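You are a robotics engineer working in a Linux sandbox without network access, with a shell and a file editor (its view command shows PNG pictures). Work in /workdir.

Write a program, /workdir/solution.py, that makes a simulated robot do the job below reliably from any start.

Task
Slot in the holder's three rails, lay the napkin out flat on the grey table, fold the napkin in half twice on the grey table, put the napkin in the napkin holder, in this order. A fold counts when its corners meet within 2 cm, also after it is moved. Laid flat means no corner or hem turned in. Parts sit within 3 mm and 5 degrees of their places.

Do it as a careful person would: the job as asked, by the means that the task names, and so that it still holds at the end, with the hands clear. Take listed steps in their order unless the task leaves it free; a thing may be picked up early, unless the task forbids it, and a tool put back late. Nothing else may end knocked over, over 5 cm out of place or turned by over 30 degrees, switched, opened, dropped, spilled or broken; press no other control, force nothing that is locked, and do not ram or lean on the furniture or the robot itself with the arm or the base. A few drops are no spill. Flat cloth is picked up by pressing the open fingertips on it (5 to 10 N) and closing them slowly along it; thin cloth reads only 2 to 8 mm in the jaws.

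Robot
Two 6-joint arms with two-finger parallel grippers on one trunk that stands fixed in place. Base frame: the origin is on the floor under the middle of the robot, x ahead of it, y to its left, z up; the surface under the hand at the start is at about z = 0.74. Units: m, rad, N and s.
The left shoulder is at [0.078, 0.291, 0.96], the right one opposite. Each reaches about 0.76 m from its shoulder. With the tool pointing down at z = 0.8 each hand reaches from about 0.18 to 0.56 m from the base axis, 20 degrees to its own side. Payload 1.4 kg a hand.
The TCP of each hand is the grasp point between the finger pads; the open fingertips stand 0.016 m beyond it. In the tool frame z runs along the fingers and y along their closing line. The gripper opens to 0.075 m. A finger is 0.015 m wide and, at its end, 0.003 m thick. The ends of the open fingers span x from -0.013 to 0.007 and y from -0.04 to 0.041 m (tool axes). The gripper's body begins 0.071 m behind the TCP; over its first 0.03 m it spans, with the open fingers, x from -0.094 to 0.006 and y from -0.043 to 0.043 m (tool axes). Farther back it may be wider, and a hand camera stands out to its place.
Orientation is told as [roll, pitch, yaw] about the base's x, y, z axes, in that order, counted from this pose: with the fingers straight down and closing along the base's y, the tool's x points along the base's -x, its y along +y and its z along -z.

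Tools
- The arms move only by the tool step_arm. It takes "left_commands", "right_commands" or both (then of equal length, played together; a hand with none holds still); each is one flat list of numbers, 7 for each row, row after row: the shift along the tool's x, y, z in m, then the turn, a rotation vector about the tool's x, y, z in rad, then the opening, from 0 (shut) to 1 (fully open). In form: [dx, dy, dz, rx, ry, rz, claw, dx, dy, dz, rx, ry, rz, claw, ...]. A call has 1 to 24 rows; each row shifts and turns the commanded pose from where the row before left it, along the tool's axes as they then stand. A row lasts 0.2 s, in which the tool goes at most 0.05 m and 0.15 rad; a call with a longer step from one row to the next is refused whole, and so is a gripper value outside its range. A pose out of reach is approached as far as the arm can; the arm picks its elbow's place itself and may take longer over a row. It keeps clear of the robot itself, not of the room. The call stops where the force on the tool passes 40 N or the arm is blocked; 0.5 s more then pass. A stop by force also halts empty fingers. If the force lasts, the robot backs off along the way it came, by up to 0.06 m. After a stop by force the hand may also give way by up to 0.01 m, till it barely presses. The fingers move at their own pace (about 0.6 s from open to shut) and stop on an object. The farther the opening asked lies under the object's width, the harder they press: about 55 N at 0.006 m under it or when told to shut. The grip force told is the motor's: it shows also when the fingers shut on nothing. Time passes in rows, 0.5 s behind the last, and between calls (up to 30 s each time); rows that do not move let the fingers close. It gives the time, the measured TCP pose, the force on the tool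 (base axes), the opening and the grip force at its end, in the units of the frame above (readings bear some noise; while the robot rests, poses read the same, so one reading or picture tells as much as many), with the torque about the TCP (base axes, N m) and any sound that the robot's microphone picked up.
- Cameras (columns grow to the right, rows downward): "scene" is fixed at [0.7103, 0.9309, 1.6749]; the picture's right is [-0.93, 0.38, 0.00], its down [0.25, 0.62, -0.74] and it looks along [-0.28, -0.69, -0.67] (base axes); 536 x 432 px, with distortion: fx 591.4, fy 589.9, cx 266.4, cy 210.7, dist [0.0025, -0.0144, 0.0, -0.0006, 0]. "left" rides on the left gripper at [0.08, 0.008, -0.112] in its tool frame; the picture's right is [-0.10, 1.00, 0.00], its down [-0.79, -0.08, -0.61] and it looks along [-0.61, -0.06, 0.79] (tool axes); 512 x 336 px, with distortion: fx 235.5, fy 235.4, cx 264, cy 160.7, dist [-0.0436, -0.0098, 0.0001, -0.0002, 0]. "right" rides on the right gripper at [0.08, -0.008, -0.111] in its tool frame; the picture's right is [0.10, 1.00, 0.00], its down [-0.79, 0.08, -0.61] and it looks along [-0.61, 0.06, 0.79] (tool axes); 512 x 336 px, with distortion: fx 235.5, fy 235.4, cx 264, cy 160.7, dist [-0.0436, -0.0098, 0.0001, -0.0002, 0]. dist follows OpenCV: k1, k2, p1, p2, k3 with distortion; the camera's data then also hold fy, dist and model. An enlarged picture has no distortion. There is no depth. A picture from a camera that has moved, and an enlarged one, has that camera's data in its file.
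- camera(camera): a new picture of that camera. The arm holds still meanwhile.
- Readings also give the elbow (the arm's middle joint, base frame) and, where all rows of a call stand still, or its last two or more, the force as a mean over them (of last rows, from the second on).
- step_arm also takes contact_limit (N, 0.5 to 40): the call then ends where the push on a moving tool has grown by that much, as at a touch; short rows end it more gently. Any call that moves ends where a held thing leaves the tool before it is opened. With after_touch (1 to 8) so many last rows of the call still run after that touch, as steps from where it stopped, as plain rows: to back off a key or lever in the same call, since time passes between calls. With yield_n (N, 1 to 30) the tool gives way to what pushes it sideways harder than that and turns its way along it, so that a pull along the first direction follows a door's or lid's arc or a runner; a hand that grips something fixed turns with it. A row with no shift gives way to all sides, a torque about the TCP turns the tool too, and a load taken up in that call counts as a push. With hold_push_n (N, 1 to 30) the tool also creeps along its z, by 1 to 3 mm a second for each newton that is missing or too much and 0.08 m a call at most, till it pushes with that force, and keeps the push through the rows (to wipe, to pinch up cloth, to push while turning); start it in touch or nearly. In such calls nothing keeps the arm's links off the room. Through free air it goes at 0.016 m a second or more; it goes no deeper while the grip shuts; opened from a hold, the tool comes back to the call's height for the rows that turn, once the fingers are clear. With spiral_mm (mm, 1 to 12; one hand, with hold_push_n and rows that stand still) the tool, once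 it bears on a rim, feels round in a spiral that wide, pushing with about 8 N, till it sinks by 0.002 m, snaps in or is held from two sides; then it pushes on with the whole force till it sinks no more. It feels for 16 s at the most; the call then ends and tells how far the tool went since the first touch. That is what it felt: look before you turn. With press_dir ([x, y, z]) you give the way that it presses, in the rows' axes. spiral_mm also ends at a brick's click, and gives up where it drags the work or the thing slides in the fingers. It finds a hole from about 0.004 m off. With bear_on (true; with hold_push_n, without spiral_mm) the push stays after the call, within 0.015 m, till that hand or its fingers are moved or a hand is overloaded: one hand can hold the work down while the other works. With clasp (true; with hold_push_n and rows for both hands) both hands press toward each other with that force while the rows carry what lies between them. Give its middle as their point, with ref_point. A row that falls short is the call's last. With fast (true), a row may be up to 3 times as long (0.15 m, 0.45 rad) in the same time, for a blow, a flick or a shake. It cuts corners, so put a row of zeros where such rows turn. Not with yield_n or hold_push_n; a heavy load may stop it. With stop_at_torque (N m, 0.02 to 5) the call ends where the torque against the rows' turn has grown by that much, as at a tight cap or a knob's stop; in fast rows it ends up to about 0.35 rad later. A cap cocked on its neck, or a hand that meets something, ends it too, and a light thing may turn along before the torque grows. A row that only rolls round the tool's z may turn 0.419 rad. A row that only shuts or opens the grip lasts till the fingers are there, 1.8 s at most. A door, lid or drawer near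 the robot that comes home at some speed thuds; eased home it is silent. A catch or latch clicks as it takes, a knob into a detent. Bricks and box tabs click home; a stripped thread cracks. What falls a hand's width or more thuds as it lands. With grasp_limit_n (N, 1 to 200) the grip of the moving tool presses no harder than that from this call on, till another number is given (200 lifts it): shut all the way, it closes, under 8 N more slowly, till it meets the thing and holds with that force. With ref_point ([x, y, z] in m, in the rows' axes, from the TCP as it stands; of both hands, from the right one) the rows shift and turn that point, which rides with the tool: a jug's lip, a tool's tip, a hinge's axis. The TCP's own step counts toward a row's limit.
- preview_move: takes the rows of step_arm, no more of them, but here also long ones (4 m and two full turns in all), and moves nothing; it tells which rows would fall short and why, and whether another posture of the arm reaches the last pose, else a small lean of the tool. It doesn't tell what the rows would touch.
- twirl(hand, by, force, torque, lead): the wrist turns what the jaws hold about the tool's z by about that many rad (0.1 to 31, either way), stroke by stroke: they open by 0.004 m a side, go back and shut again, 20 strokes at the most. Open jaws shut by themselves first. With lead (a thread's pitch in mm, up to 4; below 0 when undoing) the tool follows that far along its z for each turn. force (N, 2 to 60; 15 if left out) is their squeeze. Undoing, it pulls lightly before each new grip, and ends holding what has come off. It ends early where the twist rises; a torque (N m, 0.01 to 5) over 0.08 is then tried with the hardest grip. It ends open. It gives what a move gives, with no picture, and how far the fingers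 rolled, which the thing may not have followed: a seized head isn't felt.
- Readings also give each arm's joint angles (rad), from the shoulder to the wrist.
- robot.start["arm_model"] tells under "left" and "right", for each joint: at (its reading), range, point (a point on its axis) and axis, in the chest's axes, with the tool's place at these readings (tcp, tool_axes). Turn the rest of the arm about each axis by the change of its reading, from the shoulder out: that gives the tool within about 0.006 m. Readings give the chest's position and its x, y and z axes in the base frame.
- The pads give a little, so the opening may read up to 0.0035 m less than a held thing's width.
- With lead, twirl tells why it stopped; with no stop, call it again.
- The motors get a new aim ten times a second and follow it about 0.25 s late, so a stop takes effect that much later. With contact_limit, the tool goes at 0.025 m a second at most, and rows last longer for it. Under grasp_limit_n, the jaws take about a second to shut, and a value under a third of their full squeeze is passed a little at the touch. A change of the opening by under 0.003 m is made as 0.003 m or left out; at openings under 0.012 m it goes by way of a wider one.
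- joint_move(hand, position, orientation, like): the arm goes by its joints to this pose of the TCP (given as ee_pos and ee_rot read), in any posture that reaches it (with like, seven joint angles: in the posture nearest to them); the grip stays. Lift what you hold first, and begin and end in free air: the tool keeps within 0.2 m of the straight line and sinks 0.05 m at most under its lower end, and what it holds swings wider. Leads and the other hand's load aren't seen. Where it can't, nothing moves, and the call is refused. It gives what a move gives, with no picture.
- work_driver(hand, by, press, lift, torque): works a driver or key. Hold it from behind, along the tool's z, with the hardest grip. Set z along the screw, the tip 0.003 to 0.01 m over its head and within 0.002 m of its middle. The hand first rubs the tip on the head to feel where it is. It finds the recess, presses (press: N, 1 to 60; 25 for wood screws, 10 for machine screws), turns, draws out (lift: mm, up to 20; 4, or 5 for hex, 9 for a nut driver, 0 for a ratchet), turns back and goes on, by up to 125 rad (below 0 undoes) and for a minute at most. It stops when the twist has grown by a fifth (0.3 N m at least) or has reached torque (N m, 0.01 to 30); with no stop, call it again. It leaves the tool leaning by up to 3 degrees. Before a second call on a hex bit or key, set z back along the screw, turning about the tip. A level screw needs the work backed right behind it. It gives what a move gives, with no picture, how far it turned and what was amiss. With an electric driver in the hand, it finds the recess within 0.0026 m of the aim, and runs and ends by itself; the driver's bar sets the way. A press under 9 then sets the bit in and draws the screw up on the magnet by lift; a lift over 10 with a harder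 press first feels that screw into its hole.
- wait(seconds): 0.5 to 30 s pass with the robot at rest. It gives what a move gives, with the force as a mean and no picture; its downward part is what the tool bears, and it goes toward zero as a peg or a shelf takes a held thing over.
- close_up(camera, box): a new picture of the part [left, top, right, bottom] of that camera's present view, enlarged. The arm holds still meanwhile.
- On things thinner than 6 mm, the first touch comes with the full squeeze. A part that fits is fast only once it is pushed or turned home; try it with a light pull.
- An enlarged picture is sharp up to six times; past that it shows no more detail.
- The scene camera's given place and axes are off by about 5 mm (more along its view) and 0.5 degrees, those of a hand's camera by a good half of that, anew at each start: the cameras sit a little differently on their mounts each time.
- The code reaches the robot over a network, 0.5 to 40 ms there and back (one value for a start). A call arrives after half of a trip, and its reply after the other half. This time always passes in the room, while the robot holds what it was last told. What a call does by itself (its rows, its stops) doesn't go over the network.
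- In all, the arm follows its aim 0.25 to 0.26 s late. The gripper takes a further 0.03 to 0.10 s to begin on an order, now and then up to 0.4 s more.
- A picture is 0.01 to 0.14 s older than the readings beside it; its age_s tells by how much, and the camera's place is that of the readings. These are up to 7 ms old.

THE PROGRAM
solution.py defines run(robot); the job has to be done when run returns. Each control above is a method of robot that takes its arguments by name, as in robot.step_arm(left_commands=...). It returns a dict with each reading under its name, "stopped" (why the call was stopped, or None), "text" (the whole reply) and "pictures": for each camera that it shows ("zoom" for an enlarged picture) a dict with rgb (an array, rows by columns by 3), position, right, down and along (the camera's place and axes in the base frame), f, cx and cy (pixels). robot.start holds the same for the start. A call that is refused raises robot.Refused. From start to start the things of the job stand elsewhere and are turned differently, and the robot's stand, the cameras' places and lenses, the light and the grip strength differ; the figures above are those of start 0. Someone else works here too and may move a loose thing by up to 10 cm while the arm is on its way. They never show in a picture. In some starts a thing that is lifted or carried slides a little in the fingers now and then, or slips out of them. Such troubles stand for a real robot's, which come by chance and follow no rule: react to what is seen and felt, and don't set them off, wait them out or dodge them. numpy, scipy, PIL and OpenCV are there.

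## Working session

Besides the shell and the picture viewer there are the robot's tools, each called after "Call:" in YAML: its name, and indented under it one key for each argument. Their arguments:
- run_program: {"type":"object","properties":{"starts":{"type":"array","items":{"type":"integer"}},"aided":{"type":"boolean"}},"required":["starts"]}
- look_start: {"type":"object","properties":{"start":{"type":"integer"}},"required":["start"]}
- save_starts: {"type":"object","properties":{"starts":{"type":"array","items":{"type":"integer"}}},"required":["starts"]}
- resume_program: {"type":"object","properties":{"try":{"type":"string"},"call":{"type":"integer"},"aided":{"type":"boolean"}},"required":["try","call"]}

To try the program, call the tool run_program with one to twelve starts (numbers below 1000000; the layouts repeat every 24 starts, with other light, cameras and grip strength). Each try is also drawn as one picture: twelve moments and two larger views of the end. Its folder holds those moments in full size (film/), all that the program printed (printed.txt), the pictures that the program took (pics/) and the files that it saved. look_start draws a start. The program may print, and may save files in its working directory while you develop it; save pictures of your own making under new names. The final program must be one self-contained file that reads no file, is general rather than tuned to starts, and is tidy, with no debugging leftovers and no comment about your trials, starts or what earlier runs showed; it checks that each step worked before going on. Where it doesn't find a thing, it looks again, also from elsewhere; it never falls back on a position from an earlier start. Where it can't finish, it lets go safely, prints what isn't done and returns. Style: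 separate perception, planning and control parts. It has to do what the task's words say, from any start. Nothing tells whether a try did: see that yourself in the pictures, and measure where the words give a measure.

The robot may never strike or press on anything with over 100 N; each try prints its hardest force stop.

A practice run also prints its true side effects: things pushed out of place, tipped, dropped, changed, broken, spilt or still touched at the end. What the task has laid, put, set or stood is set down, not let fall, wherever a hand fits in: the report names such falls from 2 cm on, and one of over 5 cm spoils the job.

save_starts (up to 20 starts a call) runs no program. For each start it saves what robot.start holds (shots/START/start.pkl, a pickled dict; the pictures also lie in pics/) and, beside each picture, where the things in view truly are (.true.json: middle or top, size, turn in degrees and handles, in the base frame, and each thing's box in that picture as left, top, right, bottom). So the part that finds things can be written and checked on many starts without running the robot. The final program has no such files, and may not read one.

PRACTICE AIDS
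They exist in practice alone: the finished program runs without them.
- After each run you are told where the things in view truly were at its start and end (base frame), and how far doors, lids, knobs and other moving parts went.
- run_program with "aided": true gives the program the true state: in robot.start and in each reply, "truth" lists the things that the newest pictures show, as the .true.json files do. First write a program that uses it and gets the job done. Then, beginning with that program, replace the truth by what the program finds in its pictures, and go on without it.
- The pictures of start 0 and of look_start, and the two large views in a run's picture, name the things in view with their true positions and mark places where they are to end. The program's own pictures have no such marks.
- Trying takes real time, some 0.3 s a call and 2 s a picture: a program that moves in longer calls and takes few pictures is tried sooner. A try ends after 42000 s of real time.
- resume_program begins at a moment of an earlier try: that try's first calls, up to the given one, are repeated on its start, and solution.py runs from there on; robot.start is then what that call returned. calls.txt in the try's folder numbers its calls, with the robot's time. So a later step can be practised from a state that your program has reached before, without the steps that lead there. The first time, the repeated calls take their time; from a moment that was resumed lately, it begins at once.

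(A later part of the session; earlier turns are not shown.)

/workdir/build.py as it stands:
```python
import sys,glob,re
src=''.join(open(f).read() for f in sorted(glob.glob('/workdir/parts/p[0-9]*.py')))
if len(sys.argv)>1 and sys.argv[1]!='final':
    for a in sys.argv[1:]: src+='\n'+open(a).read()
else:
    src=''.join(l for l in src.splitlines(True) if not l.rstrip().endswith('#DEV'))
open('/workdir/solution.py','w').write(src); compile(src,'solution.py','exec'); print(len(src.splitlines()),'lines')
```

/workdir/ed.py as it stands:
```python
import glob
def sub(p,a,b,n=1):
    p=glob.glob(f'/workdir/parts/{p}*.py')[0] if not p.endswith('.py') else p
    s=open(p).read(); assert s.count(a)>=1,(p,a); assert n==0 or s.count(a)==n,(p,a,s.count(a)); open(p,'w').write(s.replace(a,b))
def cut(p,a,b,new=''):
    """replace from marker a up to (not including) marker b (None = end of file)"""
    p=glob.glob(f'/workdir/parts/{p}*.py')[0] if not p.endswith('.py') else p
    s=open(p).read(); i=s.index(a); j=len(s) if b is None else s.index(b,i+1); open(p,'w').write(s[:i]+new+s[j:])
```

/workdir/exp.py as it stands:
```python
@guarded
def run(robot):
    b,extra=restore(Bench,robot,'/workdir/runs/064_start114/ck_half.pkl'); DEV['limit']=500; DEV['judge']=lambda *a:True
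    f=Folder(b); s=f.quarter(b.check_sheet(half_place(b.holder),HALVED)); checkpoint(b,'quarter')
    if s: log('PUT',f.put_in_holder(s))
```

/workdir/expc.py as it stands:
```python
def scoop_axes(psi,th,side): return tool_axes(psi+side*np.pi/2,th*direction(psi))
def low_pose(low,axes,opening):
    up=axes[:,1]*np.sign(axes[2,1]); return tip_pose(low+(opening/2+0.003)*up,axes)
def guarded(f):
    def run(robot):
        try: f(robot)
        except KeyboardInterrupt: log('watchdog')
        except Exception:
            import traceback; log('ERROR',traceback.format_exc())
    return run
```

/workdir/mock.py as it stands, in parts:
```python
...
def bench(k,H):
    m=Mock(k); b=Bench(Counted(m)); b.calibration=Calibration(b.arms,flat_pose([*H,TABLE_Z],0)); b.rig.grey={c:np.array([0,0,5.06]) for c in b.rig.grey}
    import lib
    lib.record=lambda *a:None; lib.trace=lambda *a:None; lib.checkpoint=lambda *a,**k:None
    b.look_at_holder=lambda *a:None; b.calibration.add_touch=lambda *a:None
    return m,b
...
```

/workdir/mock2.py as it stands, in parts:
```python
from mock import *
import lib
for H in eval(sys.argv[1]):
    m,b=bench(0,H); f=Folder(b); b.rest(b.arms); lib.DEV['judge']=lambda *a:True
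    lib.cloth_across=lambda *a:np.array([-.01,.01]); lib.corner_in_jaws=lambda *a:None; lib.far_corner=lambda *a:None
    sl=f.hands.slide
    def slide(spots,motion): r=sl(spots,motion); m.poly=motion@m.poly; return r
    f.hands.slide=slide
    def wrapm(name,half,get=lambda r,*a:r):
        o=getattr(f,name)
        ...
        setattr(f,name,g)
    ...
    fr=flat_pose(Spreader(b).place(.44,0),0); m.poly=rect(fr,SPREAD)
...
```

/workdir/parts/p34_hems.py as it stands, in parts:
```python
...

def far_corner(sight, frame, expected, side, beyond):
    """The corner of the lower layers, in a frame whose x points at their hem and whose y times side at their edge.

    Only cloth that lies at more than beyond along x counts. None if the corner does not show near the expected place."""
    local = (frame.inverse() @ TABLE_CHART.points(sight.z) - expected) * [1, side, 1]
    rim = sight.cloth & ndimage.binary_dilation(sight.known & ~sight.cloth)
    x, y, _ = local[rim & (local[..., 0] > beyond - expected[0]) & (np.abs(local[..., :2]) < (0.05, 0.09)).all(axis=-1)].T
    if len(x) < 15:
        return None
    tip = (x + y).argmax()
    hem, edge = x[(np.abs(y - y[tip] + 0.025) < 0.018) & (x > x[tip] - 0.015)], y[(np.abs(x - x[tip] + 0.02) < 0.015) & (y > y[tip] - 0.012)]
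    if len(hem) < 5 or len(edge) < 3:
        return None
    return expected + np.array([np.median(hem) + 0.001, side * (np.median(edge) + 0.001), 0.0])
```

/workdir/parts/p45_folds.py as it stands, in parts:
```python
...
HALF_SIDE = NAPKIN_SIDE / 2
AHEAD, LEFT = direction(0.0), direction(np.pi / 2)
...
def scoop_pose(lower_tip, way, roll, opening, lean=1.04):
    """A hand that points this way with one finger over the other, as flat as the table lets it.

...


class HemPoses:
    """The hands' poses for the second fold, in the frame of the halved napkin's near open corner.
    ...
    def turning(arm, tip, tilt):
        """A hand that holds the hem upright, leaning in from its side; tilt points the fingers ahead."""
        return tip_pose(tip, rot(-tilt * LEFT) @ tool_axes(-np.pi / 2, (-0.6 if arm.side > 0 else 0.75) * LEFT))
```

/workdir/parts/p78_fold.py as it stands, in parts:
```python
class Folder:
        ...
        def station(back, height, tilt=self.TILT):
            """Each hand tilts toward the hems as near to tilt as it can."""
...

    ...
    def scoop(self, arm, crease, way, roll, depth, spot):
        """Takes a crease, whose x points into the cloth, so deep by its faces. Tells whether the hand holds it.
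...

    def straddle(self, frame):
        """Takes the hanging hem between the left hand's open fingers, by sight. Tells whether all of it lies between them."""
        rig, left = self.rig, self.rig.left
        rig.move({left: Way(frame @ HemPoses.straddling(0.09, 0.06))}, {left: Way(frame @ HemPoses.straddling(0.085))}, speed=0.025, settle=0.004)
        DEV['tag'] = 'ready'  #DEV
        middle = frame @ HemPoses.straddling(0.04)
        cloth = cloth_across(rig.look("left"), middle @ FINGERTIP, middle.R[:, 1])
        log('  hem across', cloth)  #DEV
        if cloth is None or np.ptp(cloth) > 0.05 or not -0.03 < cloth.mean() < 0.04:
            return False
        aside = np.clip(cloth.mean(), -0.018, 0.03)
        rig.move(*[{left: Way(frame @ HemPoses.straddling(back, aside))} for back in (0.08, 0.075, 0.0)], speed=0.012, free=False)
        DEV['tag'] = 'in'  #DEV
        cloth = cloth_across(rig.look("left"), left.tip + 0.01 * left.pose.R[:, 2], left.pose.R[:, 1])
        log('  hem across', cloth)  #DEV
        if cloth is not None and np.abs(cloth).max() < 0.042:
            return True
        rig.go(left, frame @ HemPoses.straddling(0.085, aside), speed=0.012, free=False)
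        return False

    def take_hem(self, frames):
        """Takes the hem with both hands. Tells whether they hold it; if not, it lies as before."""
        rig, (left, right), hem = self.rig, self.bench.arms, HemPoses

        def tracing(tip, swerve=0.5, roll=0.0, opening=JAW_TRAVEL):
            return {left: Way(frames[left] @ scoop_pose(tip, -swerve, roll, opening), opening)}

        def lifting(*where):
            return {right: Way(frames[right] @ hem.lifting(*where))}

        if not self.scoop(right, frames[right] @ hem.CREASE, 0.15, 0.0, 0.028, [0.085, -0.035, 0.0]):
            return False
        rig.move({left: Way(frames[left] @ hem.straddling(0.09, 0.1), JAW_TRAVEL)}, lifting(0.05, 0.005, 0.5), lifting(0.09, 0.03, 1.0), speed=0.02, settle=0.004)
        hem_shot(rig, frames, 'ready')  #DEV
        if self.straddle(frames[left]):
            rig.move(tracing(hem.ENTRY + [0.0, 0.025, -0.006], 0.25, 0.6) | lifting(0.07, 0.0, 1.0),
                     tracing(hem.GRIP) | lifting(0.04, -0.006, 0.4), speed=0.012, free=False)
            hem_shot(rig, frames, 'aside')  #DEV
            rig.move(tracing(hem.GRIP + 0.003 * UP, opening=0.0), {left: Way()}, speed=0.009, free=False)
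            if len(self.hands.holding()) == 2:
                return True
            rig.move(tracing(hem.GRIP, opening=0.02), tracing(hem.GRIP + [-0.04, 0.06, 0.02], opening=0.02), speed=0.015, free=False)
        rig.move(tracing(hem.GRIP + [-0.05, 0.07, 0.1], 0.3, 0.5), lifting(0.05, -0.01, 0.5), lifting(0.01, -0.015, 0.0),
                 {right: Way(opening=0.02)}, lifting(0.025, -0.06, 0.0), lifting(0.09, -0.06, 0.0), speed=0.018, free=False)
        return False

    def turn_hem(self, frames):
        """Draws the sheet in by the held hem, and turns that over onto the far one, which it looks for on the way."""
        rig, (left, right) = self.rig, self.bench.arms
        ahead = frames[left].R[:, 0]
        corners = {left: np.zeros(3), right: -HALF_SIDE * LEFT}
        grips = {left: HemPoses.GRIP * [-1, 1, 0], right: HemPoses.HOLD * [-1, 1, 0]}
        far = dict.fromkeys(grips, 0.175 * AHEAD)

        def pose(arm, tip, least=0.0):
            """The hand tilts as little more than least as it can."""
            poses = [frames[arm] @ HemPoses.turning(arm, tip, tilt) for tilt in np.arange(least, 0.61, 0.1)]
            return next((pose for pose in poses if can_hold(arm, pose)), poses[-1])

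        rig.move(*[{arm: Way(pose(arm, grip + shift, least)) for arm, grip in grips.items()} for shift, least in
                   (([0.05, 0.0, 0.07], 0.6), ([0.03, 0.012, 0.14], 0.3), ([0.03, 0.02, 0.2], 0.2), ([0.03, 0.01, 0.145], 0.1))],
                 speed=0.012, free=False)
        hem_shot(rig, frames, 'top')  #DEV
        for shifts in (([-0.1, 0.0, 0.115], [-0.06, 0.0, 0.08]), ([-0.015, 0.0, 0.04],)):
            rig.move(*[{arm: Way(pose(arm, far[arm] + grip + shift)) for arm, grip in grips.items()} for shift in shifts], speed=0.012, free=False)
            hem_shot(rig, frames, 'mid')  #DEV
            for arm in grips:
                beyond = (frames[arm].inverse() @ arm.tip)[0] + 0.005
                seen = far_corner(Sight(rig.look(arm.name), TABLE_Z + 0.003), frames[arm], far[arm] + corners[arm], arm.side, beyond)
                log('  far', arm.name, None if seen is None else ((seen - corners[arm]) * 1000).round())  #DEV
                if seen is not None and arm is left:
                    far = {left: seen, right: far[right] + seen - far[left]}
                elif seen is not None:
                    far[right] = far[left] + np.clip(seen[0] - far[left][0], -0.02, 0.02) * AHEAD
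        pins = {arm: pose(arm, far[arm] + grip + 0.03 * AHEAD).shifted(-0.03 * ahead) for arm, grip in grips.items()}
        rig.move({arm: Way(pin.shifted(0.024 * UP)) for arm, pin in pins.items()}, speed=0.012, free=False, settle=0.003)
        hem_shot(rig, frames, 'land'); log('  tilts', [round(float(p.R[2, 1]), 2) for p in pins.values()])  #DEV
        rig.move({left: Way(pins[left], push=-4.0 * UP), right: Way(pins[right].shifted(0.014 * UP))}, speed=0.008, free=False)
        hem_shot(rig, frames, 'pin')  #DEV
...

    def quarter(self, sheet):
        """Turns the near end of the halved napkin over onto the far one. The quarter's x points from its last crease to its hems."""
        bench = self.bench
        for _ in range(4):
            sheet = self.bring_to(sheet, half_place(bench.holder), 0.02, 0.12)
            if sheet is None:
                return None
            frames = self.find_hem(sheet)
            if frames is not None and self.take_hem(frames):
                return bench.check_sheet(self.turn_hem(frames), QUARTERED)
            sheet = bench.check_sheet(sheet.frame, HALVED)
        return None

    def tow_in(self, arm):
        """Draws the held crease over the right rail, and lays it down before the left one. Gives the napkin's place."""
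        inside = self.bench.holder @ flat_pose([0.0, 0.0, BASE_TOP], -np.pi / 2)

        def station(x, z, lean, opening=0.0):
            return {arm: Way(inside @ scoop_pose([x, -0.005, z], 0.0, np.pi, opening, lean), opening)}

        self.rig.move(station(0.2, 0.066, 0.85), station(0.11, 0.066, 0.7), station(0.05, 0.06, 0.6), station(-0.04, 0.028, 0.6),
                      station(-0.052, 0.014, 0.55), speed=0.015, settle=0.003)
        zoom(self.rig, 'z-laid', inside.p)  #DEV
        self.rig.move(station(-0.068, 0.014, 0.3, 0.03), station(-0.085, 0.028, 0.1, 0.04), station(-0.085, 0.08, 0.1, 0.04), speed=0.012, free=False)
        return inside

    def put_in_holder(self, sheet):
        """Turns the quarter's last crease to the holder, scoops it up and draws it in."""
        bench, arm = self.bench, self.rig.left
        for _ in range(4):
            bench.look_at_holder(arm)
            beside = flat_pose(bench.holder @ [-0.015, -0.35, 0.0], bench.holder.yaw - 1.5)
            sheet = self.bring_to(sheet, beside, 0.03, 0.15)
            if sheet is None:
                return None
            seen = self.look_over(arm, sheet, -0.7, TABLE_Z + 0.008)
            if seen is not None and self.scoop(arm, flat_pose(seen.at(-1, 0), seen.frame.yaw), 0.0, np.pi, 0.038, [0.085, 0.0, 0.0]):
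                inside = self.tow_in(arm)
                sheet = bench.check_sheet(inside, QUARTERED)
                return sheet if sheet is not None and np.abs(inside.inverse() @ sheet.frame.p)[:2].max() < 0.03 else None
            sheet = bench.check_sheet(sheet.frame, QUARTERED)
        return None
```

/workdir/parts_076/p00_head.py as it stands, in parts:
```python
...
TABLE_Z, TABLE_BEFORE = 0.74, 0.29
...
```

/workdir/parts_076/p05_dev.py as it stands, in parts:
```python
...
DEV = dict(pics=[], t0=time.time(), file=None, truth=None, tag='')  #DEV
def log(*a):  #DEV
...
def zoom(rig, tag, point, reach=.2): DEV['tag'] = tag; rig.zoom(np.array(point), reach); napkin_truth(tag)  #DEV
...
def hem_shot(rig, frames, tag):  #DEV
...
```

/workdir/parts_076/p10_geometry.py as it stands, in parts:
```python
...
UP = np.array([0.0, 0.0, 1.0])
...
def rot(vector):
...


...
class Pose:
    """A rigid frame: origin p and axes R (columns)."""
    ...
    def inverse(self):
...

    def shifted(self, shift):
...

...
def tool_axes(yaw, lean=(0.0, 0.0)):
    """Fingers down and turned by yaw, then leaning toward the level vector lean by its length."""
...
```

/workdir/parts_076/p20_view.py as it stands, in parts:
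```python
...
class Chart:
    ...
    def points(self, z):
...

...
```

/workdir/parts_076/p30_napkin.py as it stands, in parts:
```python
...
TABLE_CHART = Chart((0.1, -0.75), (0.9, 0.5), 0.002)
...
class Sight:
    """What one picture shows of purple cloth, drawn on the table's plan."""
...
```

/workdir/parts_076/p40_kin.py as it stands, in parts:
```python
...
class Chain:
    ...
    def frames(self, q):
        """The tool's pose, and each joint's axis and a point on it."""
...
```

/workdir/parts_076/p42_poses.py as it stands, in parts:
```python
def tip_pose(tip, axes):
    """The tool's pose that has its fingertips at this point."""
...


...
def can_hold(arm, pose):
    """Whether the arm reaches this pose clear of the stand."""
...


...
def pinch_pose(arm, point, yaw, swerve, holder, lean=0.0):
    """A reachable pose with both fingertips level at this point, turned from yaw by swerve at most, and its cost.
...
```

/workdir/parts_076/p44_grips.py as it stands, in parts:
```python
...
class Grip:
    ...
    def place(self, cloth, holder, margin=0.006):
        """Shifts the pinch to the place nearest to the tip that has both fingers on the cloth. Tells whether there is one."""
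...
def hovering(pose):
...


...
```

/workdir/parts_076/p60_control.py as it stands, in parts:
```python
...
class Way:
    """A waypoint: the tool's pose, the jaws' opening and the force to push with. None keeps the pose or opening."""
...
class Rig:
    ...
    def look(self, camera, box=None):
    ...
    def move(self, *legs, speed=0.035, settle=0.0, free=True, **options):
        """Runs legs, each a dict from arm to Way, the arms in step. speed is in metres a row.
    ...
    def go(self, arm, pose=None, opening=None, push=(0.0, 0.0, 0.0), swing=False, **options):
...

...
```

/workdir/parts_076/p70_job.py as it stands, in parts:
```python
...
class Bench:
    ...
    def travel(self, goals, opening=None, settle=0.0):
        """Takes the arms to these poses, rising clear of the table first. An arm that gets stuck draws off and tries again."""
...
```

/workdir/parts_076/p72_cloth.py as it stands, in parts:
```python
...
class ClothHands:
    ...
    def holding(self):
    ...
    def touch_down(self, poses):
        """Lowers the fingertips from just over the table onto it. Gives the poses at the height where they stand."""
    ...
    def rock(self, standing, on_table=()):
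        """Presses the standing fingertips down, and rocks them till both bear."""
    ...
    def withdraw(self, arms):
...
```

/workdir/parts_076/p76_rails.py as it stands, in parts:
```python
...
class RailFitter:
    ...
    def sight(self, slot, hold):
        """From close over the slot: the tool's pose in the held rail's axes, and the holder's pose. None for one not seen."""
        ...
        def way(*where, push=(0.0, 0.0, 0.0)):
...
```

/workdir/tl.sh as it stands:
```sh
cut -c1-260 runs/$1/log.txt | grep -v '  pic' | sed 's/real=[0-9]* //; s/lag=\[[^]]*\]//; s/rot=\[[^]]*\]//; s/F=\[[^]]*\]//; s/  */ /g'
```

```bash
cd /workdir && cat > t60.py <<'EOF'
from ed import *
sub('p45','''        return tip_pose(tip, rot(-tilt * LEFT) @ tool_axes(-np.pi / 2, (-0.6 if arm.side > 0 else 0.75) * LEFT))''','''        yaw, lean = (-np.pi / 2, -0.6) if arm.side > 0 else (-1.35, 0.75)
        return tip_pose(tip, rot(-tilt * LEFT) @ tool_axes(yaw, lean * LEFT))''')
EOF
python t60.py && python build.py expc.py exp.py && timeout 500 python mock2.py '[(.54,.205),(.49,.155),(.44,.155)]' 2>&1 | cut -c1-200 | grep 'tilts\|^('
```

```text
2674 lines
(0.54, 0.205) lay 57 0.057 0.028
  tilts [0.39, 0.15]
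(0.54, 0.205) turn_hem 125 0.0 0.031
(0.54, 0.205) tow_in 180 -0.016 0.086
(0.49, 0.155) lay 57 0.053 0.035
  tilts [0.39, 0.15]
(0.49, 0.155) turn_hem 126 0.005 0.031
(0.49, 0.155) tow_in 182 -0.016 0.086
(0.44, 0.155) lay 57 0.051 0.047
  tilts [0.48, 0.15]
(0.44, 0.155) turn_hem 128 0.005 0.03
(0.44, 0.155) tow_in 182 -0.008 0.086
```

Call:
resume_program:
  try: "064_start114"
  call: 272
  aided: true

```text
start 114: the program ran to its end; ended at 533 s after 104 calls; force stops 0; side effects: none; picture: runs/078_start114/film.png
truly, at the start (base frame, m): rhinestone rail middle [0.264, 0.147, 0.752], turned 85.0 degrees; rhinestone rail middle [0.327, 0.24, 0.752], turned 79.0 degrees; rhinestone rail middle [0.381, 0.214, 0.752], turned -87.0 degrees; napkin middle [0.458, -0.144, 0.755], its own corners [[0.508, -0.11, 0.741], [0.546, -0.179, 0.751], [0.445, -0.303, 0.741], [0.383, -0.041, 0.741]], 37% lying open; grey table top [0.595, -0.07, 0.74], turned -90.0 degrees; napkin holder top [0.54, 0.205, 0.748], turned -90.0 degrees; napkin holder middle [0.54, 0.205, 0.766], turned -90.0 degrees; little drawer middle [0.344, 0.455, 0.755], turned -90.0 degrees; little drawer middle [0.499, 0.415, 0.755], turned -90.0 degrees; little drawer middle [0.344, 0.58, 0.755], turned -90.0 degrees; chest top middle [0.505, 0.558, 0.755], turned -90.0 degrees
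truly, at the end (base frame, m): rhinestone rail middle [0.539, 0.091, 0.76], turned -180.0 degrees; rhinestone rail middle [0.538, 0.321, 0.76], turned -180.0 degrees; rhinestone rail middle [0.654, 0.206, 0.76], turned -90.0 degrees; napkin middle [0.54, 0.203, 0.751], its own corners [[0.62, 0.121, 0.75], [0.606, 0.121, 0.749], [0.603, 0.115, 0.75], [0.62, 0.118, 0.749]], 26% lying open; grey table top [0.595, -0.07, 0.74], turned -90.0 degrees; napkin holder top [0.54, 0.206, 0.748], turned -90.0 degrees; little drawer middle [0.344, 0.455, 0.755], turned -90.0 degrees; little drawer middle [0.344, 0.58, 0.755], turned -90.0 degrees; little drawer middle [0.499, 0.415, 0.755], turned -90.0 degrees; red tape gun middle [0.449, -0.576, 0.769], turned 10.0 degrees; chest top middle [0.505, 0.558, 0.755], turned -90.0 degrees; napkin holder middle [0.54, 0.206, 0.766], turned -90.0 degrees; brown carton left bottom flap middle [0.358, -0.765, 0.748], turned to 0.0 degrees (shut 90.0, open 0.0); chest base middle [0.495, 0.73, 0.812], turned -90.0 degrees; brown carton left wall middle [0.445, -0.765, 0.748], turned to 2.0 degrees (shut 90.0, open 0.0); brown carton front bottom flap middle [0.354, -0.79, 0.742], turned to 0.0 degrees (shut 90.0, open 0.0)
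truly, parts that move: brown carton left bottom flap turns from 90 (shut) to 0 (open) degrees: 0 at the start, 0 to 0 on the way, 0 at the end; brown carton left wall turns from 90 (shut) to 0 (open) degrees: 2 at the start, 2 to 2 on the way, 2 at the end; brown carton front bottom flap turns from 90 (shut) to 0 (open) degrees: 0 at the start, 0 to 0 on the way, 0 at the end
```

```bash
cd /workdir && sh tl.sh 078_start114 | grep -v '^ t=\|^NAPKIN z' | cut -c1-220; python sv.py '078*' scene z- 6 0.55
```

```text
 cal chi 0.0 err [0. 0. 0.]
 cal chi 0.0 err [0. 0. 0.]
NAPKIN check2 open 0.52 top 0.758 [[360, 20, 741], [642, -161, 741], [653, -172, 742], [384, 23, 741]] sides [ 24. 335. 16. 332.]
GAPS2 xy gaps [ 16. 24. 317. 332. 335. 350.]
SHEET [ 465. -133.] -0.62 [341. 165.] rim [14. 5. 5. 5. 4.] unseen 0 place [ 498. -137.] -0.55
SLIDE ('right', array([ 0.465, -0.133, 0.74 ]), array([ 0.498, -0.137, 0.74 ]), 0.07)
 pressed right [ 0.2 0.9 -0.7] tilt -0.1
NAPKIN check2 open 0.52 top 0.758 [[378, 8, 741], [668, -160, 741], [680, -171, 742], [402, 12, 741]] sides [ 24. 335. 16. 333.]
GAPS2 xy gaps [ 16. 24. 317. 333. 335. 351.]
SHEET [ 491. -139.] -0.58 [340. 165.] rim [13. 6. 6. 6. 6.] unseen 0 place [ 498. -137.] -0.55
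 corner left (-1, 1) 131 [-9.8 -9.6 0. ] 0.084
 corner right (-1, -1) 125 [ 2.5 -4.9 0. ] 0.076
 pressed left [-0.6 0.4 -1.2] tilt -0.3
 scooped 0.0017 -38.0
HEM ready 0.0733 0.0017 [[-3, -3, 2], [332, -2, 1], [347, -5, 2], [14, 9, 1], [12, 11, 123], [45, -100, 93]]
 hem across [0.002 0.014]
 hem across [-0.025 0.006]
HEM aside 0.0733 0.0017 [[7, 4, 14], [332, -2, 1], [346, -5, 2], [19, 9, 6], [48, -55, 43], [43, -137, 45]]
HEM top 0.002 0.0017 [[5, 16, 162], [185, 2, 1], [199, -1, 2], [6, 20, 147], [2, -37, 145], [10, -122, 142]]
HEM mid 0.002 0.0017 [[94, 6, 101], [185, 2, 1], [199, -1, 2], [93, 11, 86], [89, -47, 85], [96, -131, 81]]
 far left None
 far right None
HEM mid 0.002 0.0017 [[134, 7, 60], [184, 3, 1], [199, -1, 2], [138, 12, 46], [130, -47, 43], [142, -130, 43]]
 far left [200. 4. 0.]
 far right [177. 56. 0.]
HEM land 0.002 0.0017 [[172, 11, 42], [187, 5, 0], [200, 2, 2], [183, 14, 31], [170, -42, 25], [160, -128, 25]]
 tilts [0.39, 0.43]
HEM pin 0.002 0.0017 [[181, -9, 33], [196, -1, 0], [209, -6, 5], [197, -9, 30], [174, -40, 9], [164, -126, 18]]
HEM open 0.064 0.0644 [[215, 5, 5], [197, 0, 1], [211, -5, 2], [219, 9, 4], [205, -39, 22], [191, -121, 32]]
HEM swept 0.0644 0.0644 [[217, 7, 2], [197, 0, 0], [212, -4, 2], [220, 10, 1], [229, -39, 28], [211, -121, 45]]
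HEM done 0.0644 0.0644 [[216, 7, 2], [197, 0, 1], [210, -4, 1], [220, 11, 1], [214, -18, 95], [206, -148, 119]]
NAPKIN check4 open 0.28 top 0.759 [[569, -95, 742], [549, -90, 741], [558, -101, 741], [574, -94, 741]] sides [ 5. 21. 14. 17.]
GAPS4 xy gaps [ 5. 13. 14. 17. 21. 25.]
SHEET [ 451. -111.] -0.65 [177. 171.] rim [17. 7. 5. 3. 3.] unseen 0 place [ 439. -112.] -0.58
CHECKPOINT quarter call 340
 holder left score 0.28 agree 112 2
 cal chi 0.4 err [-0.9 2.8 -1.2 -7.9 -2.6 0. ]
SLIDE ('right', array([ 0.451, -0.111, 0.74 ]), array([ 0.532, -0.143, 0.74 ]), -0.83)
 pressed right [ 0.5 0.1 -0.9] tilt 0.2
NAPKIN check4 open 0.27 top 0.759 [[615, -213, 742], [605, -195, 741], [603, -209, 741], [619, -215, 741]] sides [ 5. 21. 14. 17.]
GAPS4 xy gaps [ 4. 13. 14. 17. 21. 24.]
SHEET [ 520. -139.] -1.43 [176. 169.] rim [15. 5. 4. 4. 4.] unseen 0 place [ 532. -143.] -1.48
 over left 377 [3.6 0.6 0. ] -0.001 [171. 172.]
 pressed right [ 0.5 -0.8 -0.4] tilt -0.2
 scooped 0.0026 -46.0
NAPKIN check4 open 0.26 top 0.768 [[620, 121, 750], [606, 121, 749], [603, 115, 750], [620, 118, 749]] sides [ 3. 14. 7. 17.]
GAPS4 xy gaps [ 3. 7. 14. 14. 17. 18.]
SHEET [537. 211.] -1.63 [178. 170.] rim [17. 10. 9. 6. 6.] unseen 0 place [541. 207.] -1.55
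PUT <<run_path>.Sheet object at 0x7f0dcf903290>
20
```

View /workdir/view/a.png

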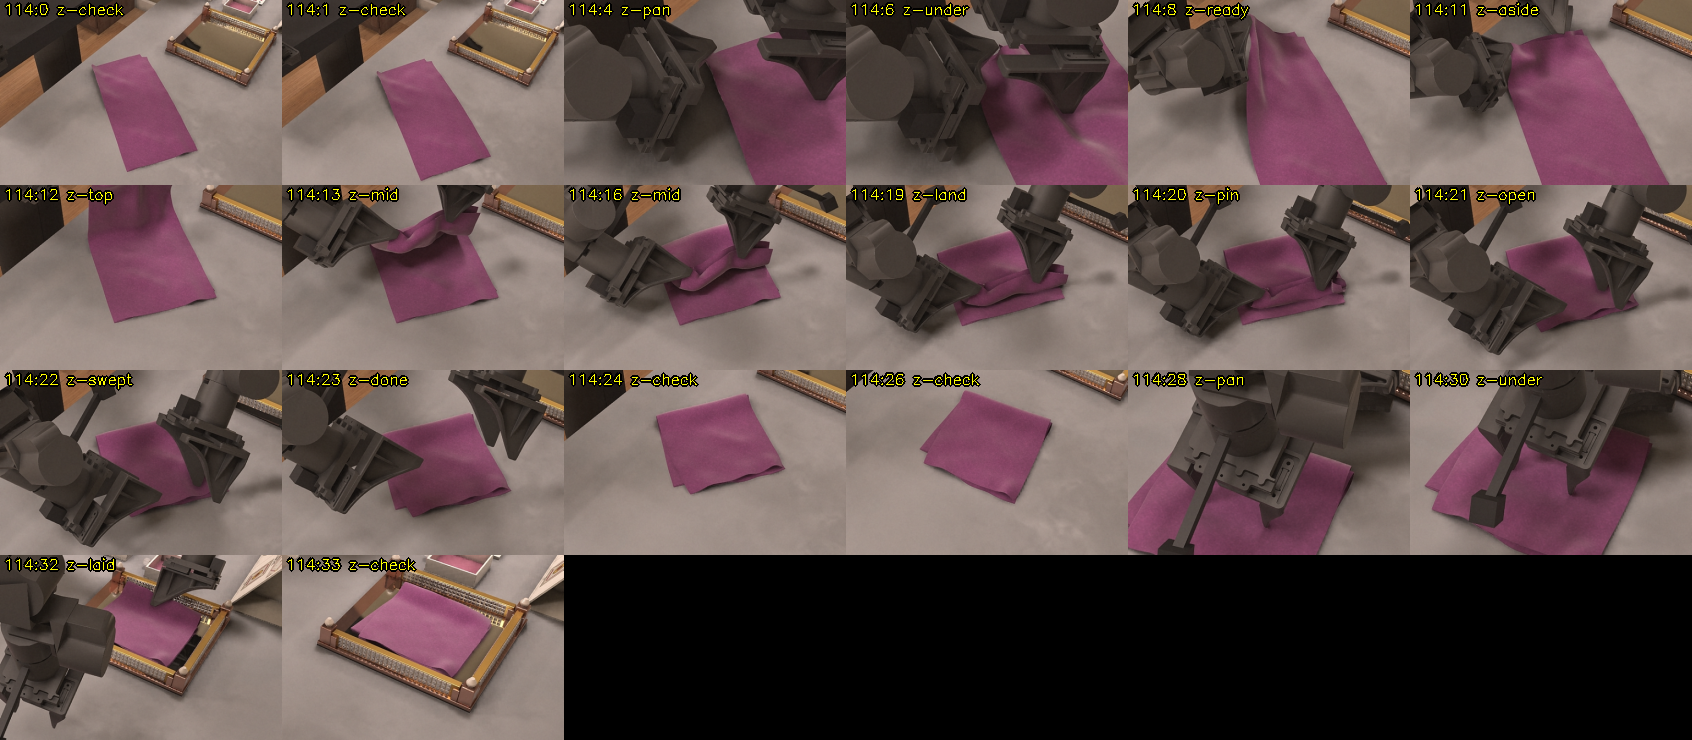

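```bash
cd /workdir && grep -h 'NAPKIN' runs/078_start114/log.txt | tail -6; grep -h NAPKIN runs/076_start114/log.txt | tail -12;  sh tl.sh 078_start114 | tail -42 | cut -c1-200; python sv.py '078*' left,right pan,under,mid 4 0.8
```

```text
NAPKIN check4 open 0.28 top 0.759 [[569, -95, 742], [549, -90, 741], [558, -101, 741], [574, -94, 741]] sides [ 5. 21. 14. 17.]
NAPKIN check4 open 0.27 top 0.759 [[615, -213, 742], [605, -195, 741], [603, -209, 741], [619, -215, 741]] sides [ 5. 21. 14. 17.]
NAPKIN z-pan open 0.27 top 0.758 [[615, -213, 742], [605, -195, 741], [603, -209, 741], [619, -215, 741]] sides [ 5. 21. 14. 17.]
NAPKIN z-under open 0.26 top 0.772 [[611, -171, 742], [601, -152, 741], [599, -167, 741], [614, -173, 741]] sides [ 4. 21. 15. 16.]
NAPKIN z-laid open 0.24 top 0.791 [[619, 121, 750], [606, 121, 749], [603, 115, 750], [620, 118, 749]] sides [ 3. 13.  7. 17.]
NAPKIN check4 open 0.26 top 0.768 [[620, 121, 750], [606, 121, 749], [603, 115, 750], [620, 118, 749]] sides [ 3. 14.  7. 17.]
NAPKIN check4 open 0.27 top 0.761 [[560, -136, 744], [540, -114, 741], [549, -123, 743], [563, -141, 741]] sides [ 7. 30. 13. 23.]
NAPKIN check4 open 0.27 top 0.759 [[603, -224, 741], [604, -192, 741], [604, -204, 743], [601, -228, 741]] sides [ 4. 32. 12. 24.]
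NAPKIN z-nose open 0.27 top 0.759 [[603, -224, 741], [605, -192, 741], [604, -204, 743], [602, -227, 741]] sides [ 3. 32. 12. 23.]
NAPKIN z-under open 0.26 top 0.763 [[600, -203, 741], [602, -171, 741], [602, -184, 743], [599, -207, 741]] sides [ 4. 32. 13. 23.]
NAPKIN z-under open 0.25 top 0.775 [[597, -175, 741], [599, -143, 741], [598, -156, 743], [595, -179, 741]] sides [ 4. 32. 13. 23.]
NAPKIN z-shut open 0.25 top 0.783 [[597, -177, 741], [599, -145, 741], [599, -157, 743], [595, -181, 741]] sides [ 4. 32. 12. 24.]
NAPKIN z-tow open 0.21 top 0.837 [[601, -15, 741], [608, 18, 741], [606, 5, 742], [599, -18, 741]] sides [ 4. 34. 13. 24.]
NAPKIN z-laid open 0.25 top 0.793 [[610, 119, 749], [613, 144, 749], [612, 138, 749], [607, 116, 749]] sides [ 4. 25.  6. 23.]
NAPKIN check4 open 0.26 top 0.77 [[609, 120, 749], [613, 145, 749], [612, 138, 749], [607, 117, 749]] sides [ 4. 25.  7. 22.]
 t=482.4 r n=5 tip=[ 453.7 -110.7 742. ] miss=[-2.8 -0.3 -8. ] w=0.0644 gf=0.1 
 t=484.4 r n=7 tip=[ 454.1 -110.6 741.1] miss=[-0.5 -0.1 0.9] w=0.0644 gf=0.2 
 pressed right [ 0.5 0.1 -0.9] tilt 0.2
 t=487.7 r n=14 tip=[ 524.8 -143.7 742. ] miss=[11.4 -0.2 -1. ] w=0.0644 gf=0.0 
 t=489.4 r n=6 tip=[ 523.9 -145.7 821.4] miss=[-1.3 2.2 0.6] w=0.0644 gf=0.0 
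 t=492.2 r n=11 tip=[ 291.3 -420.4 942.9] miss=[-1.3 0.4 -2.9] w=0.0644 gf=0.1 
NAPKIN check4 open 0.27 top 0.759 [[615, -213, 742], [605, -195, 741], [603, -209, 741], [619, -215, 741]] sides [ 5. 21. 14. 17.]
GAPS4 xy gaps [ 4. 13. 14. 17. 21. 24.]
SHEET [ 520. -139.] -1.43 [176. 169.] rim [15. 5. 4. 4. 4.] unseen 0 place [ 532. -143.] -1.48
 t=496.7 l n=18 tip=[ 457.7 -102.5 899.7] miss=[ 0.2 11.1 -7.9] w=0.0733 gf=0.0 
 over left 377 [3.6 0.6 0. ] -0.001 [171. 172.]
 t=501.1 l n=16 tip=[505.5 -41.9 821.7] miss=[ 2. -2.8 7.3] w=0.0393 gf=0.1 
 t=501.1 r n=16 tip=[ 525.1 -139.8 823.3] miss=[-4. -2.7 -3.3] w=0.0389 gf=0.0 
 t=502.4 l n=4 tip=[505.8 -57.6 771.1] miss=[ 3.6 -0.9 -0.2] w=0.0393 gf=0.1 
 t=502.4 r n=4 tip=[ 523.2 -139.8 759.6] miss=[-2.2 -2.7 -4.6] w=0.0584 gf=0.1 
 t=503.3 l n=1 tip=[510.1 -58.7 771.8] miss=[-0.7 0.2 -0.8] w=0.0393 gf=0.0 
 t=503.3 r n=1 tip=[ 522.2 -142.9 754.8] miss=[-1.1 0.3 0.2] w=0.0584 gf=0.1 
 t=504.8 r n=5 tip=[ 524.7 -143.2 744.5] miss=[ -3.7 0.6 -10.5] w=0.0584 gf=0.0 
 t=506.7 r n=7 tip=[ 525.2 -144. 744.1] miss=[-0.5 0.8 0.4] w=0.0584 gf=0.1 
 pressed right [ 0.5 -0.8 -0.4] tilt -0.2
 t=508.1 l n=4 tip=[508.3 -56.2 757.9] miss=[ 1.1 -2.3 -3. ] w=0.0389 gf=0.1 
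NAPKIN z-pan open 0.27 top 0.758 [[615, -213, 742], [605, -195, 741], [603, -209, 741], [619, -215, 741]] sides [ 5. 21. 14. 17.]
 t=510.5 r n=9 tip=[521.9 -97.2 744.1] miss=[-4.8 11.6 -0. ] w=0.0584 gf=0.1 
NAPKIN z-under open 0.26 top 0.772 [[611, -171, 742], [601, -152, 741], [599, -167, 741], [614, -173, 741]] sides [ 4. 21. 15. 16.]
 t=512.7 l n=8 tip=[505.8 -47.9 752.2] miss=[ 2.2 -0.6 -0.5] w=0.0026 gf=54.0 
 t=512.7 r n=8 tip=[522.6 -98.2 744.9] miss=[-0.7 1. -0.8] w=0.0584 gf=0.1 
 scooped 0.0026 -46.0
 t=514.9 l n=7 tip=[511.6 -96.1 756.1] miss=[ 3.2 -0.9 -2.4] w=0.0026 gf=53.9 
 t=514.9 r n=7 tip=[ 525.3 -144.5 743.8] miss=[ 1. -7.4 0.3] w=0.0584 gf=0.1 
 t=516.8 r n=6 tip=[ 527.9 -159.7 821.4] miss=[-0.3 -1. -1.1] w=0.0584 gf=0.1 
 t=522.2 l n=24 tip=[531.2 219.8 788.3] miss=[ 3.7 37.6 -25.2] w=0.0026 gf=53.6 
 t=523.8 l n=5 tip=[533.1 257.3 766.6] miss=[ 1.8 0.2 -3.5] w=0.0026 gf=53.6 
 t=524.9 l n=1 tip=[530.9 257.1 763.4] miss=[ 4.1 0.3 -0.4] w=0.0026 gf=54.0 
 t=525.8 l n=1 tip=[534.2 256.8 763.6] miss=[ 0.8 0.7 -0.6] w=0.0026 gf=54.0 
NAPKIN z-laid open 0.24 top 0.791 [[619, 121, 750], [606, 121, 749], [603, 115, 750], [620, 118, 749]] sides [ 3. 13. 7. 17.]
 t=529.0 l n=13 tip=[534.1 270.4 832.4] miss=[ 0.6 -0.2 -2.2] w=0.0403 gf=0.1 
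 t=532.7 l n=16 tip=[288.3 419.5 942.5] miss=[ 1.7 0.5 -2.5] w=0.0403 gf=0.0 
 t=532.7 r n=16 tip=[ 290. -419.9 942. ] miss=[-0. -0.1 -2. ] w=0.0584 gf=0.1 
NAPKIN check4 open 0.26 top 0.768 [[620, 121, 750], [606, 121, 749], [603, 115, 750], [620, 118, 749]] sides [ 3. 14. 7. 17.]
GAPS4 xy gaps [ 3. 7. 14. 14. 17. 18.]
SHEET [537. 211.] -1.63 [178. 170.] rim [17. 10. 9. 6. 6.] unseen 0 place [541. 207.] -1.55
PUT <<run_path>.Sheet object at 0x7f0dcf903290>
8
```

View /workdir/view/a.png

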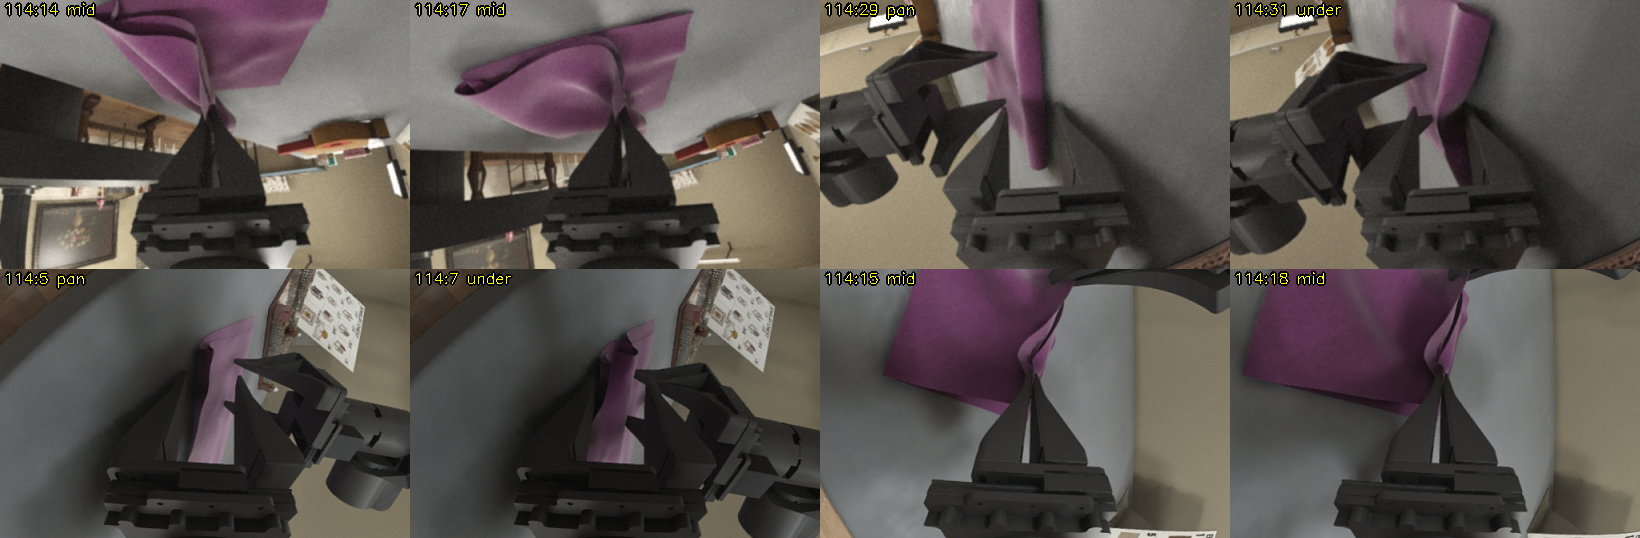

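```bash
cd /workdir && cp -r parts parts_078 && cat > t60.py <<'EOF'
from ed import *
cut('p34','def far_corner',None,'''def far_corner(sight, frame, expected, beyond):
    """The corner of the lower layers, in a frame whose x points at their far hem and whose y at their open side.

    Only cloth that lies at more than beyond along x counts. None if that hem does not show near the expected place."""
    local = frame.inverse() @ TABLE_CHART.points(sight.z) - expected
    rim = sight.cloth & ndimage.binary_dilation(sight.known & ~sight.cloth)
    x, y, _ = local[rim & (local[..., 0] > beyond - expected[0]) & (np.abs(local[..., :2]) < (0.05, 0.07)).all(axis=-1)].T
    if len(x) < 15:
        return None
    tip = (x + y).argmax()
    hem, side = x[(np.abs(y - y[tip] + 0.022) < 0.017) & (x > x[tip] - 0.015)], y[(np.abs(x - x[tip] + 0.02) < 0.015) & (y > y[tip] - 0.012)]
    return expected + [np.median(hem) + 0.001, np.median(side) + 0.001 if len(side) > 2 else y[tip] + 0.003, 0.0] if len(hem) > 4 else None
''')
cut('p78','    def turn_hem','    def quarter','''    def turn_hem(self, frames):
        """Draws the sheet in by the held hem, and turns that over onto the far one, which it looks for on the way."""
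        rig, (left, right) = self.rig, self.bench.arms
        grips, far = {left: HemPoses.GRIP * [-1, 1, 0], right: HemPoses.HOLD * [-1, 1, 0]}, 0.19 * AHEAD

        def leg(corner, least=0.0):
            """The hands for this place of the held corner. Each tilts as little more than least as it can."""
            poses = {arm: [frames[arm] @ HemPoses.turning(arm, corner + grip, tilt) for tilt in np.arange(least, 0.61, 0.1)] for arm, grip in grips.items()}
            return {arm: Way(next((pose for pose in poses[arm] if can_hold(arm, pose)), poses[arm][-1])) for arm in grips}

        rig.move(leg([0.05, 0.0, 0.07], 0.6), leg([0.03, 0.008, 0.14], 0.3), leg([0.03, 0.014, 0.2], 0.2), leg([0.03, 0.006, 0.145], 0.1),
                 leg([0.08, 0.0, 0.115]), leg([0.16, 0.0, 0.038]), speed=0.012, free=False)
        hem_shot(rig, frames, 'mid')  #DEV
        seen = far_corner(Sight(rig.look("left"), TABLE_Z + 0.003), frames[left], far, 0.135)
        log('  far', None if seen is None else (seen * 1000).round())  #DEV
        far = far if seen is None else seen
        rig.move(leg(far + [-0.008, -0.005, 0.022]), speed=0.012, free=False, settle=0.003)
        hem_shot(rig, frames, 'land'); log('  tilts', [round(float(a.pose.R[2, 1]), 2) for a in grips])  #DEV
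        parting = {arm: Way(way.pose, 0.06) for arm, way in leg(far + [0.02, -0.005, 0.028]).items()}
        rig.move(parting, leg(far + [0.04, -0.005, 0.034]), speed=0.008, free=False)
        hem_shot(rig, frames, 'open')  #DEV
        self.hands.withdraw(grips)
        return frames[left] @ Pose(far - [HALF_SIDE / 2, HALF_SIDE / 2, 0.0])

''')
cut('p78','    def scoop','    def straddle','''    def scoop(self, arm, crease, way, roll, depth, spot, back):
        """Takes a crease, whose x points into the cloth, so deep by its faces. Tells whether the hand holds it.

        One finger rests on the table like a dustpan, and the other hand, pressing on a spot, slides the napkin up it.
        The jaws draw the layers even before they shut. Then both hands go back by this part of the slide."""
        rig, other, inward, opening = self.rig, self.rig.other(arm), crease.R[:, 0], 0.04
        stroke = (depth + 0.019) * inward

        def pan(x, z, opening=opening):
            return crease @ scoop_pose([x, 0.0, z], way, roll, opening)

        pressing = pinch_pose(other, crease @ spot - stroke, crease.yaw + np.pi, 1.1, self.bench.holder, 0.4)[0]
        if pressing is None:
            return False
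        pressing = pressing.shifted(stroke)
        self.bench.travel({arm: pan(-0.025, 0.07), other: hovering(pressing)}, opening)
        rig.move({arm: Way(pan(-0.011, 0.012)), other: Way(pressing.shifted(0.015 * UP), 0.06)}, speed=0.025, settle=0.003)
        self.hands.rock(self.hands.touch_down({other: pressing}))
        rig.go(arm, pan(-0.011, -0.004), push=-4.0 * UP, speed=0.006, free=False)
        rig.go(other, other.goal.shifted(-stroke - 0.01 * inward), push=-6.0 * UP, speed=0.008, free=False)
        zoom(rig, 'z-under', crease.p, .1); DEV['tag'] = 'under'; rig.look(arm.name)  #DEV
        rig.move({arm: Way(pan(-0.011, 0.005)), other: Way(other.pose, push=-6.0 * UP)}, {arm: Way(pan(-0.011, 0.006, 0.007), 0.007)}, speed=0.009, free=False)
        DEV['tag'] = 'loose'; rig.look(arm.name)  #DEV
        rig.move({arm: Way(pan(-0.019, 0.006, 0.007))}, speed=0.006, free=False)
        DEV['tag'] = 'drawn'; rig.look(arm.name)  #DEV
        rig.move({arm: Way(pan(-0.019, 0.007, 0.0), 0.0)}, {arm: Way()}, speed=0.006, free=False)
        log('  scooped', arm.width, ((other.pose.p - pressing.p) @ inward * 1000).round()); DEV['tag'] = 'shut'; rig.look(arm.name)  #DEV
        rig.move({arm: Way(arm.goal.shifted(back * stroke + 0.005 * UP)), other: Way(other.goal.shifted(back * (stroke + 0.008 * inward)), push=-6.0 * UP)},
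                 speed=0.01, free=False)
        self.hands.withdraw([other] if arm in self.hands.holding() else [arm, other])
        zoom(rig, 'z-held', crease.p, .15); DEV['tag'] = 'held'; rig.look(arm.name)  #DEV
        return arm in self.hands.holding()

''')
sub('p78','0.028, [0.085, -0.035, 0.0])','0.028, [0.09, -0.035, 0.0], 1.0)')
sub('p78','0.038, [0.085, 0.0, 0.0])','0.034, [0.09, 0.0, 0.0], 0.0)')
sub('p78','''        self.rig.move(station(0.2, 0.066, 0.85), station(0.11, 0.066, 0.7), station(0.05,''','''        self.rig.move(station(0.2, 0.066, 0.85), speed=0.015); zoom(self.rig, 'z-tow', inside @ [.25, 0, 0])  #DEV
        self.rig.move(station(0.2, 0.066, 0.85), station(0.11, 0.066, 0.7), station(0.05,''')
EOF
python t60.py && python build.py expc.py exp.py && sed -n '/def rows_for/,$p' parts/p60*.py
```

```text
2660 lines
    def rows_for(arm, way, speed):
        q = arm.goal_q if way.pose is None else arm.chain.solve(way.pose, None if way.swing else arm.goal_q)[0]
        shift, turn = arm.goal.gap(arm.chain.forward(q))
        turn = max(turn, np.abs(q - arm.goal_q).max() * (1.0 if way.swing else 0.5))
        jaws = 0.0 if way.opening is None else abs(way.opening - arm.opening)
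        return int(np.ceil(max(shift / speed, turn / min(0.13, 6 * speed), norm(way.push - arm.push) / 4,
                               jaws / speed if speed < 0.01 else 0.0, 0.5)))

    @staticmethod
    def track(arm, way, parts):
        """The aims and openings of one leg: straight, or by the joints if it is a swing."""
        begin, begin_q, push, opening = arm.goal, arm.goal_q, arm.push, arm.opening
        end = begin if way.pose is None else way.pose
        end_q = arm.chain.solve(end)[0] if way.swing else None
        arm.opening = opening if way.opening is None else float(np.clip(way.opening, 0, JAW_TRAVEL))
        rows = []
        for part in parts:
            if way.swing:
                q = begin_q + part * (end_q - begin_q)
            else:
                q = arm.chain.solve(begin.toward(end, part), arm.goal_q)[0]
                if part == 1 and norm(arm.chain.forward(q) @ FINGERTIP - end @ FINGERTIP) > .004: log('UNREACHED', arm.name, end.p, arm.chain.forward(q).gap(end))  #DEV
            rows.append((arm.advance(q, push + part * (way.push - push)), opening + part * (arm.opening - opening)))
        return rows

    def play(self, tracks, **options):
        """Sends tracks of (aim, opening) as rows that keep to the robot's limits."""
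        rows = {arm: [] for arm in tracks}
        last = {arm: arm.aim_q for arm in tracks}
        for aims in zip(*tracks.values()):
            gaps = [arm.told.forward(last[arm]).gap(arm.told.forward(q)) for arm, (q, _) in zip(tracks, aims)]
            count = int(np.ceil(max(max(shift / 0.047, turn / 0.143, 0.5) for shift, turn in gaps)))
            for arm, (q, opening) in zip(tracks, aims):
                for before, after in zip(np.linspace(last[arm], q, count + 1), np.linspace(last[arm], q, count + 1)[1:]):
                    step = arm.told.forward(before).inverse() @ arm.told.forward(after)
                    rows[arm].append((after, [*step.p, *rotvec(step.R), opening / JAW_TRAVEL]))
                last[arm] = q
        for first in range(0, len(next(iter(rows.values()))), 24):
            chunks = {arm: rows[arm][first:first + 24] for arm in rows}
            self.read(self.robot.step_arm(**{arm.name + "_commands": [float(v) for _, row in chunk for v in row]
                                             for arm, chunk in chunks.items()}, **options))
            for arm, chunk in chunks.items():
                arm.aim_q = chunk[-1][0]
            trace(self, chunks)  #DEV
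            if self.reply["stopped"]:
                for arm in chunks:
                    arm.restart()
                return False
            short = [arm for arm in chunks if arm.name + " hand out of reach" in self.reply["text"]]
            if short:
                for arm in chunks:
                    self.resync(arm)
                return False
        return True

    def resync(self, arm):
        """Sets the robot's command to where the arm is, after rows that fell short."""
        arm.restart()
        try:
            self.read(self.robot.joint_move(hand=arm.name, position=self.reply[arm.name + "_ee_pos"],
                                            orientation=self.reply[arm.name + "_ee_rot"],
                                            like=self.reply[arm.name + "_joint angles"]))
            log('  RESYNC', arm.name, ((arm.aim_q - arm.motors) * 1000).round(), self.reply['time_s'], self.reply['text'][:200] if self.reply['stopped'] else '')  #DEV
        except self.robot.Refused:
            log('  RESYNC refused')  #DEV
            arm.stay()
```

Call:
resume_program:
  try: "064_start114"
  call: 272
  aided: true

```text
start 114: the program ran to its end; ended at 533 s after 100 calls; force stops 0; side effects: none; picture: runs/079_start114/film.png
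truly, at the start (base frame, m): rhinestone rail middle [0.264, 0.147, 0.752], turned 85.0 degrees; rhinestone rail middle [0.327, 0.24, 0.752], turned 79.0 degrees; rhinestone rail middle [0.381, 0.214, 0.752], turned -87.0 degrees; napkin middle [0.458, -0.144, 0.755], its own corners [[0.508, -0.11, 0.741], [0.546, -0.179, 0.751], [0.445, -0.303, 0.741], [0.383, -0.041, 0.741]], 37% lying open; grey table top [0.595, -0.07, 0.74], turned -90.0 degrees; napkin holder top [0.54, 0.205, 0.748], turned -90.0 degrees; napkin holder middle [0.54, 0.205, 0.766], turned -90.0 degrees; little drawer middle [0.344, 0.455, 0.755], turned -90.0 degrees; little drawer middle [0.499, 0.415, 0.755], turned -90.0 degrees; little drawer middle [0.344, 0.58, 0.755], turned -90.0 degrees; chest top middle [0.505, 0.558, 0.755], turned -90.0 degrees
truly, at the end (base frame, m): rhinestone rail middle [0.539, 0.091, 0.76], turned -180.0 degrees; rhinestone rail middle [0.538, 0.321, 0.76], turned -180.0 degrees; rhinestone rail middle [0.654, 0.206, 0.76], turned -90.0 degrees; napkin middle [0.553, 0.207, 0.751], its own corners [[0.638, 0.127, 0.749], [0.626, 0.141, 0.749], [0.623, 0.127, 0.749], [0.637, 0.118, 0.749]], 27% lying open; grey table top [0.595, -0.07, 0.74], turned -90.0 degrees; napkin holder top [0.54, 0.206, 0.748], turned -90.0 degrees; little drawer middle [0.344, 0.455, 0.755], turned -90.0 degrees; little drawer middle [0.344, 0.58, 0.755], turned -90.0 degrees; little drawer middle [0.499, 0.415, 0.755], turned -90.0 degrees; red tape gun middle [0.449, -0.576, 0.769], turned 10.0 degrees; chest top middle [0.505, 0.558, 0.755], turned -90.0 degrees; napkin holder middle [0.54, 0.206, 0.766], turned -90.0 degrees; brown carton left bottom flap middle [0.358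, -0.765, 0.748], turned to 0.0 degrees (shut 90.0, open 0.0); chest base middle [0.495, 0.73, 0.812], turned -90.0 degrees; brown carton left wall middle [0.445, -0.765, 0.748], turned to 2.0 degrees (shut 90.0, open 0.0); brown carton front bottom flap middle [0.354, -0.79, 0.742], turned to 0.0 degrees (shut 90.0, open 0.0)
truly, parts that move: brown carton left bottom flap turns from 90 (shut) to 0 (open) degrees: 0 at the start, 0 to 0 on the way, 0 at the end; brown carton left wall turns from 90 (shut) to 0 (open) degrees: 2 at the start, 2 to 2 on the way, 2 at the end; brown carton front bottom flap turns from 90 (shut) to 0 (open) degrees: 0 at the start, 0 to 0 on the way, 0 at the end
```

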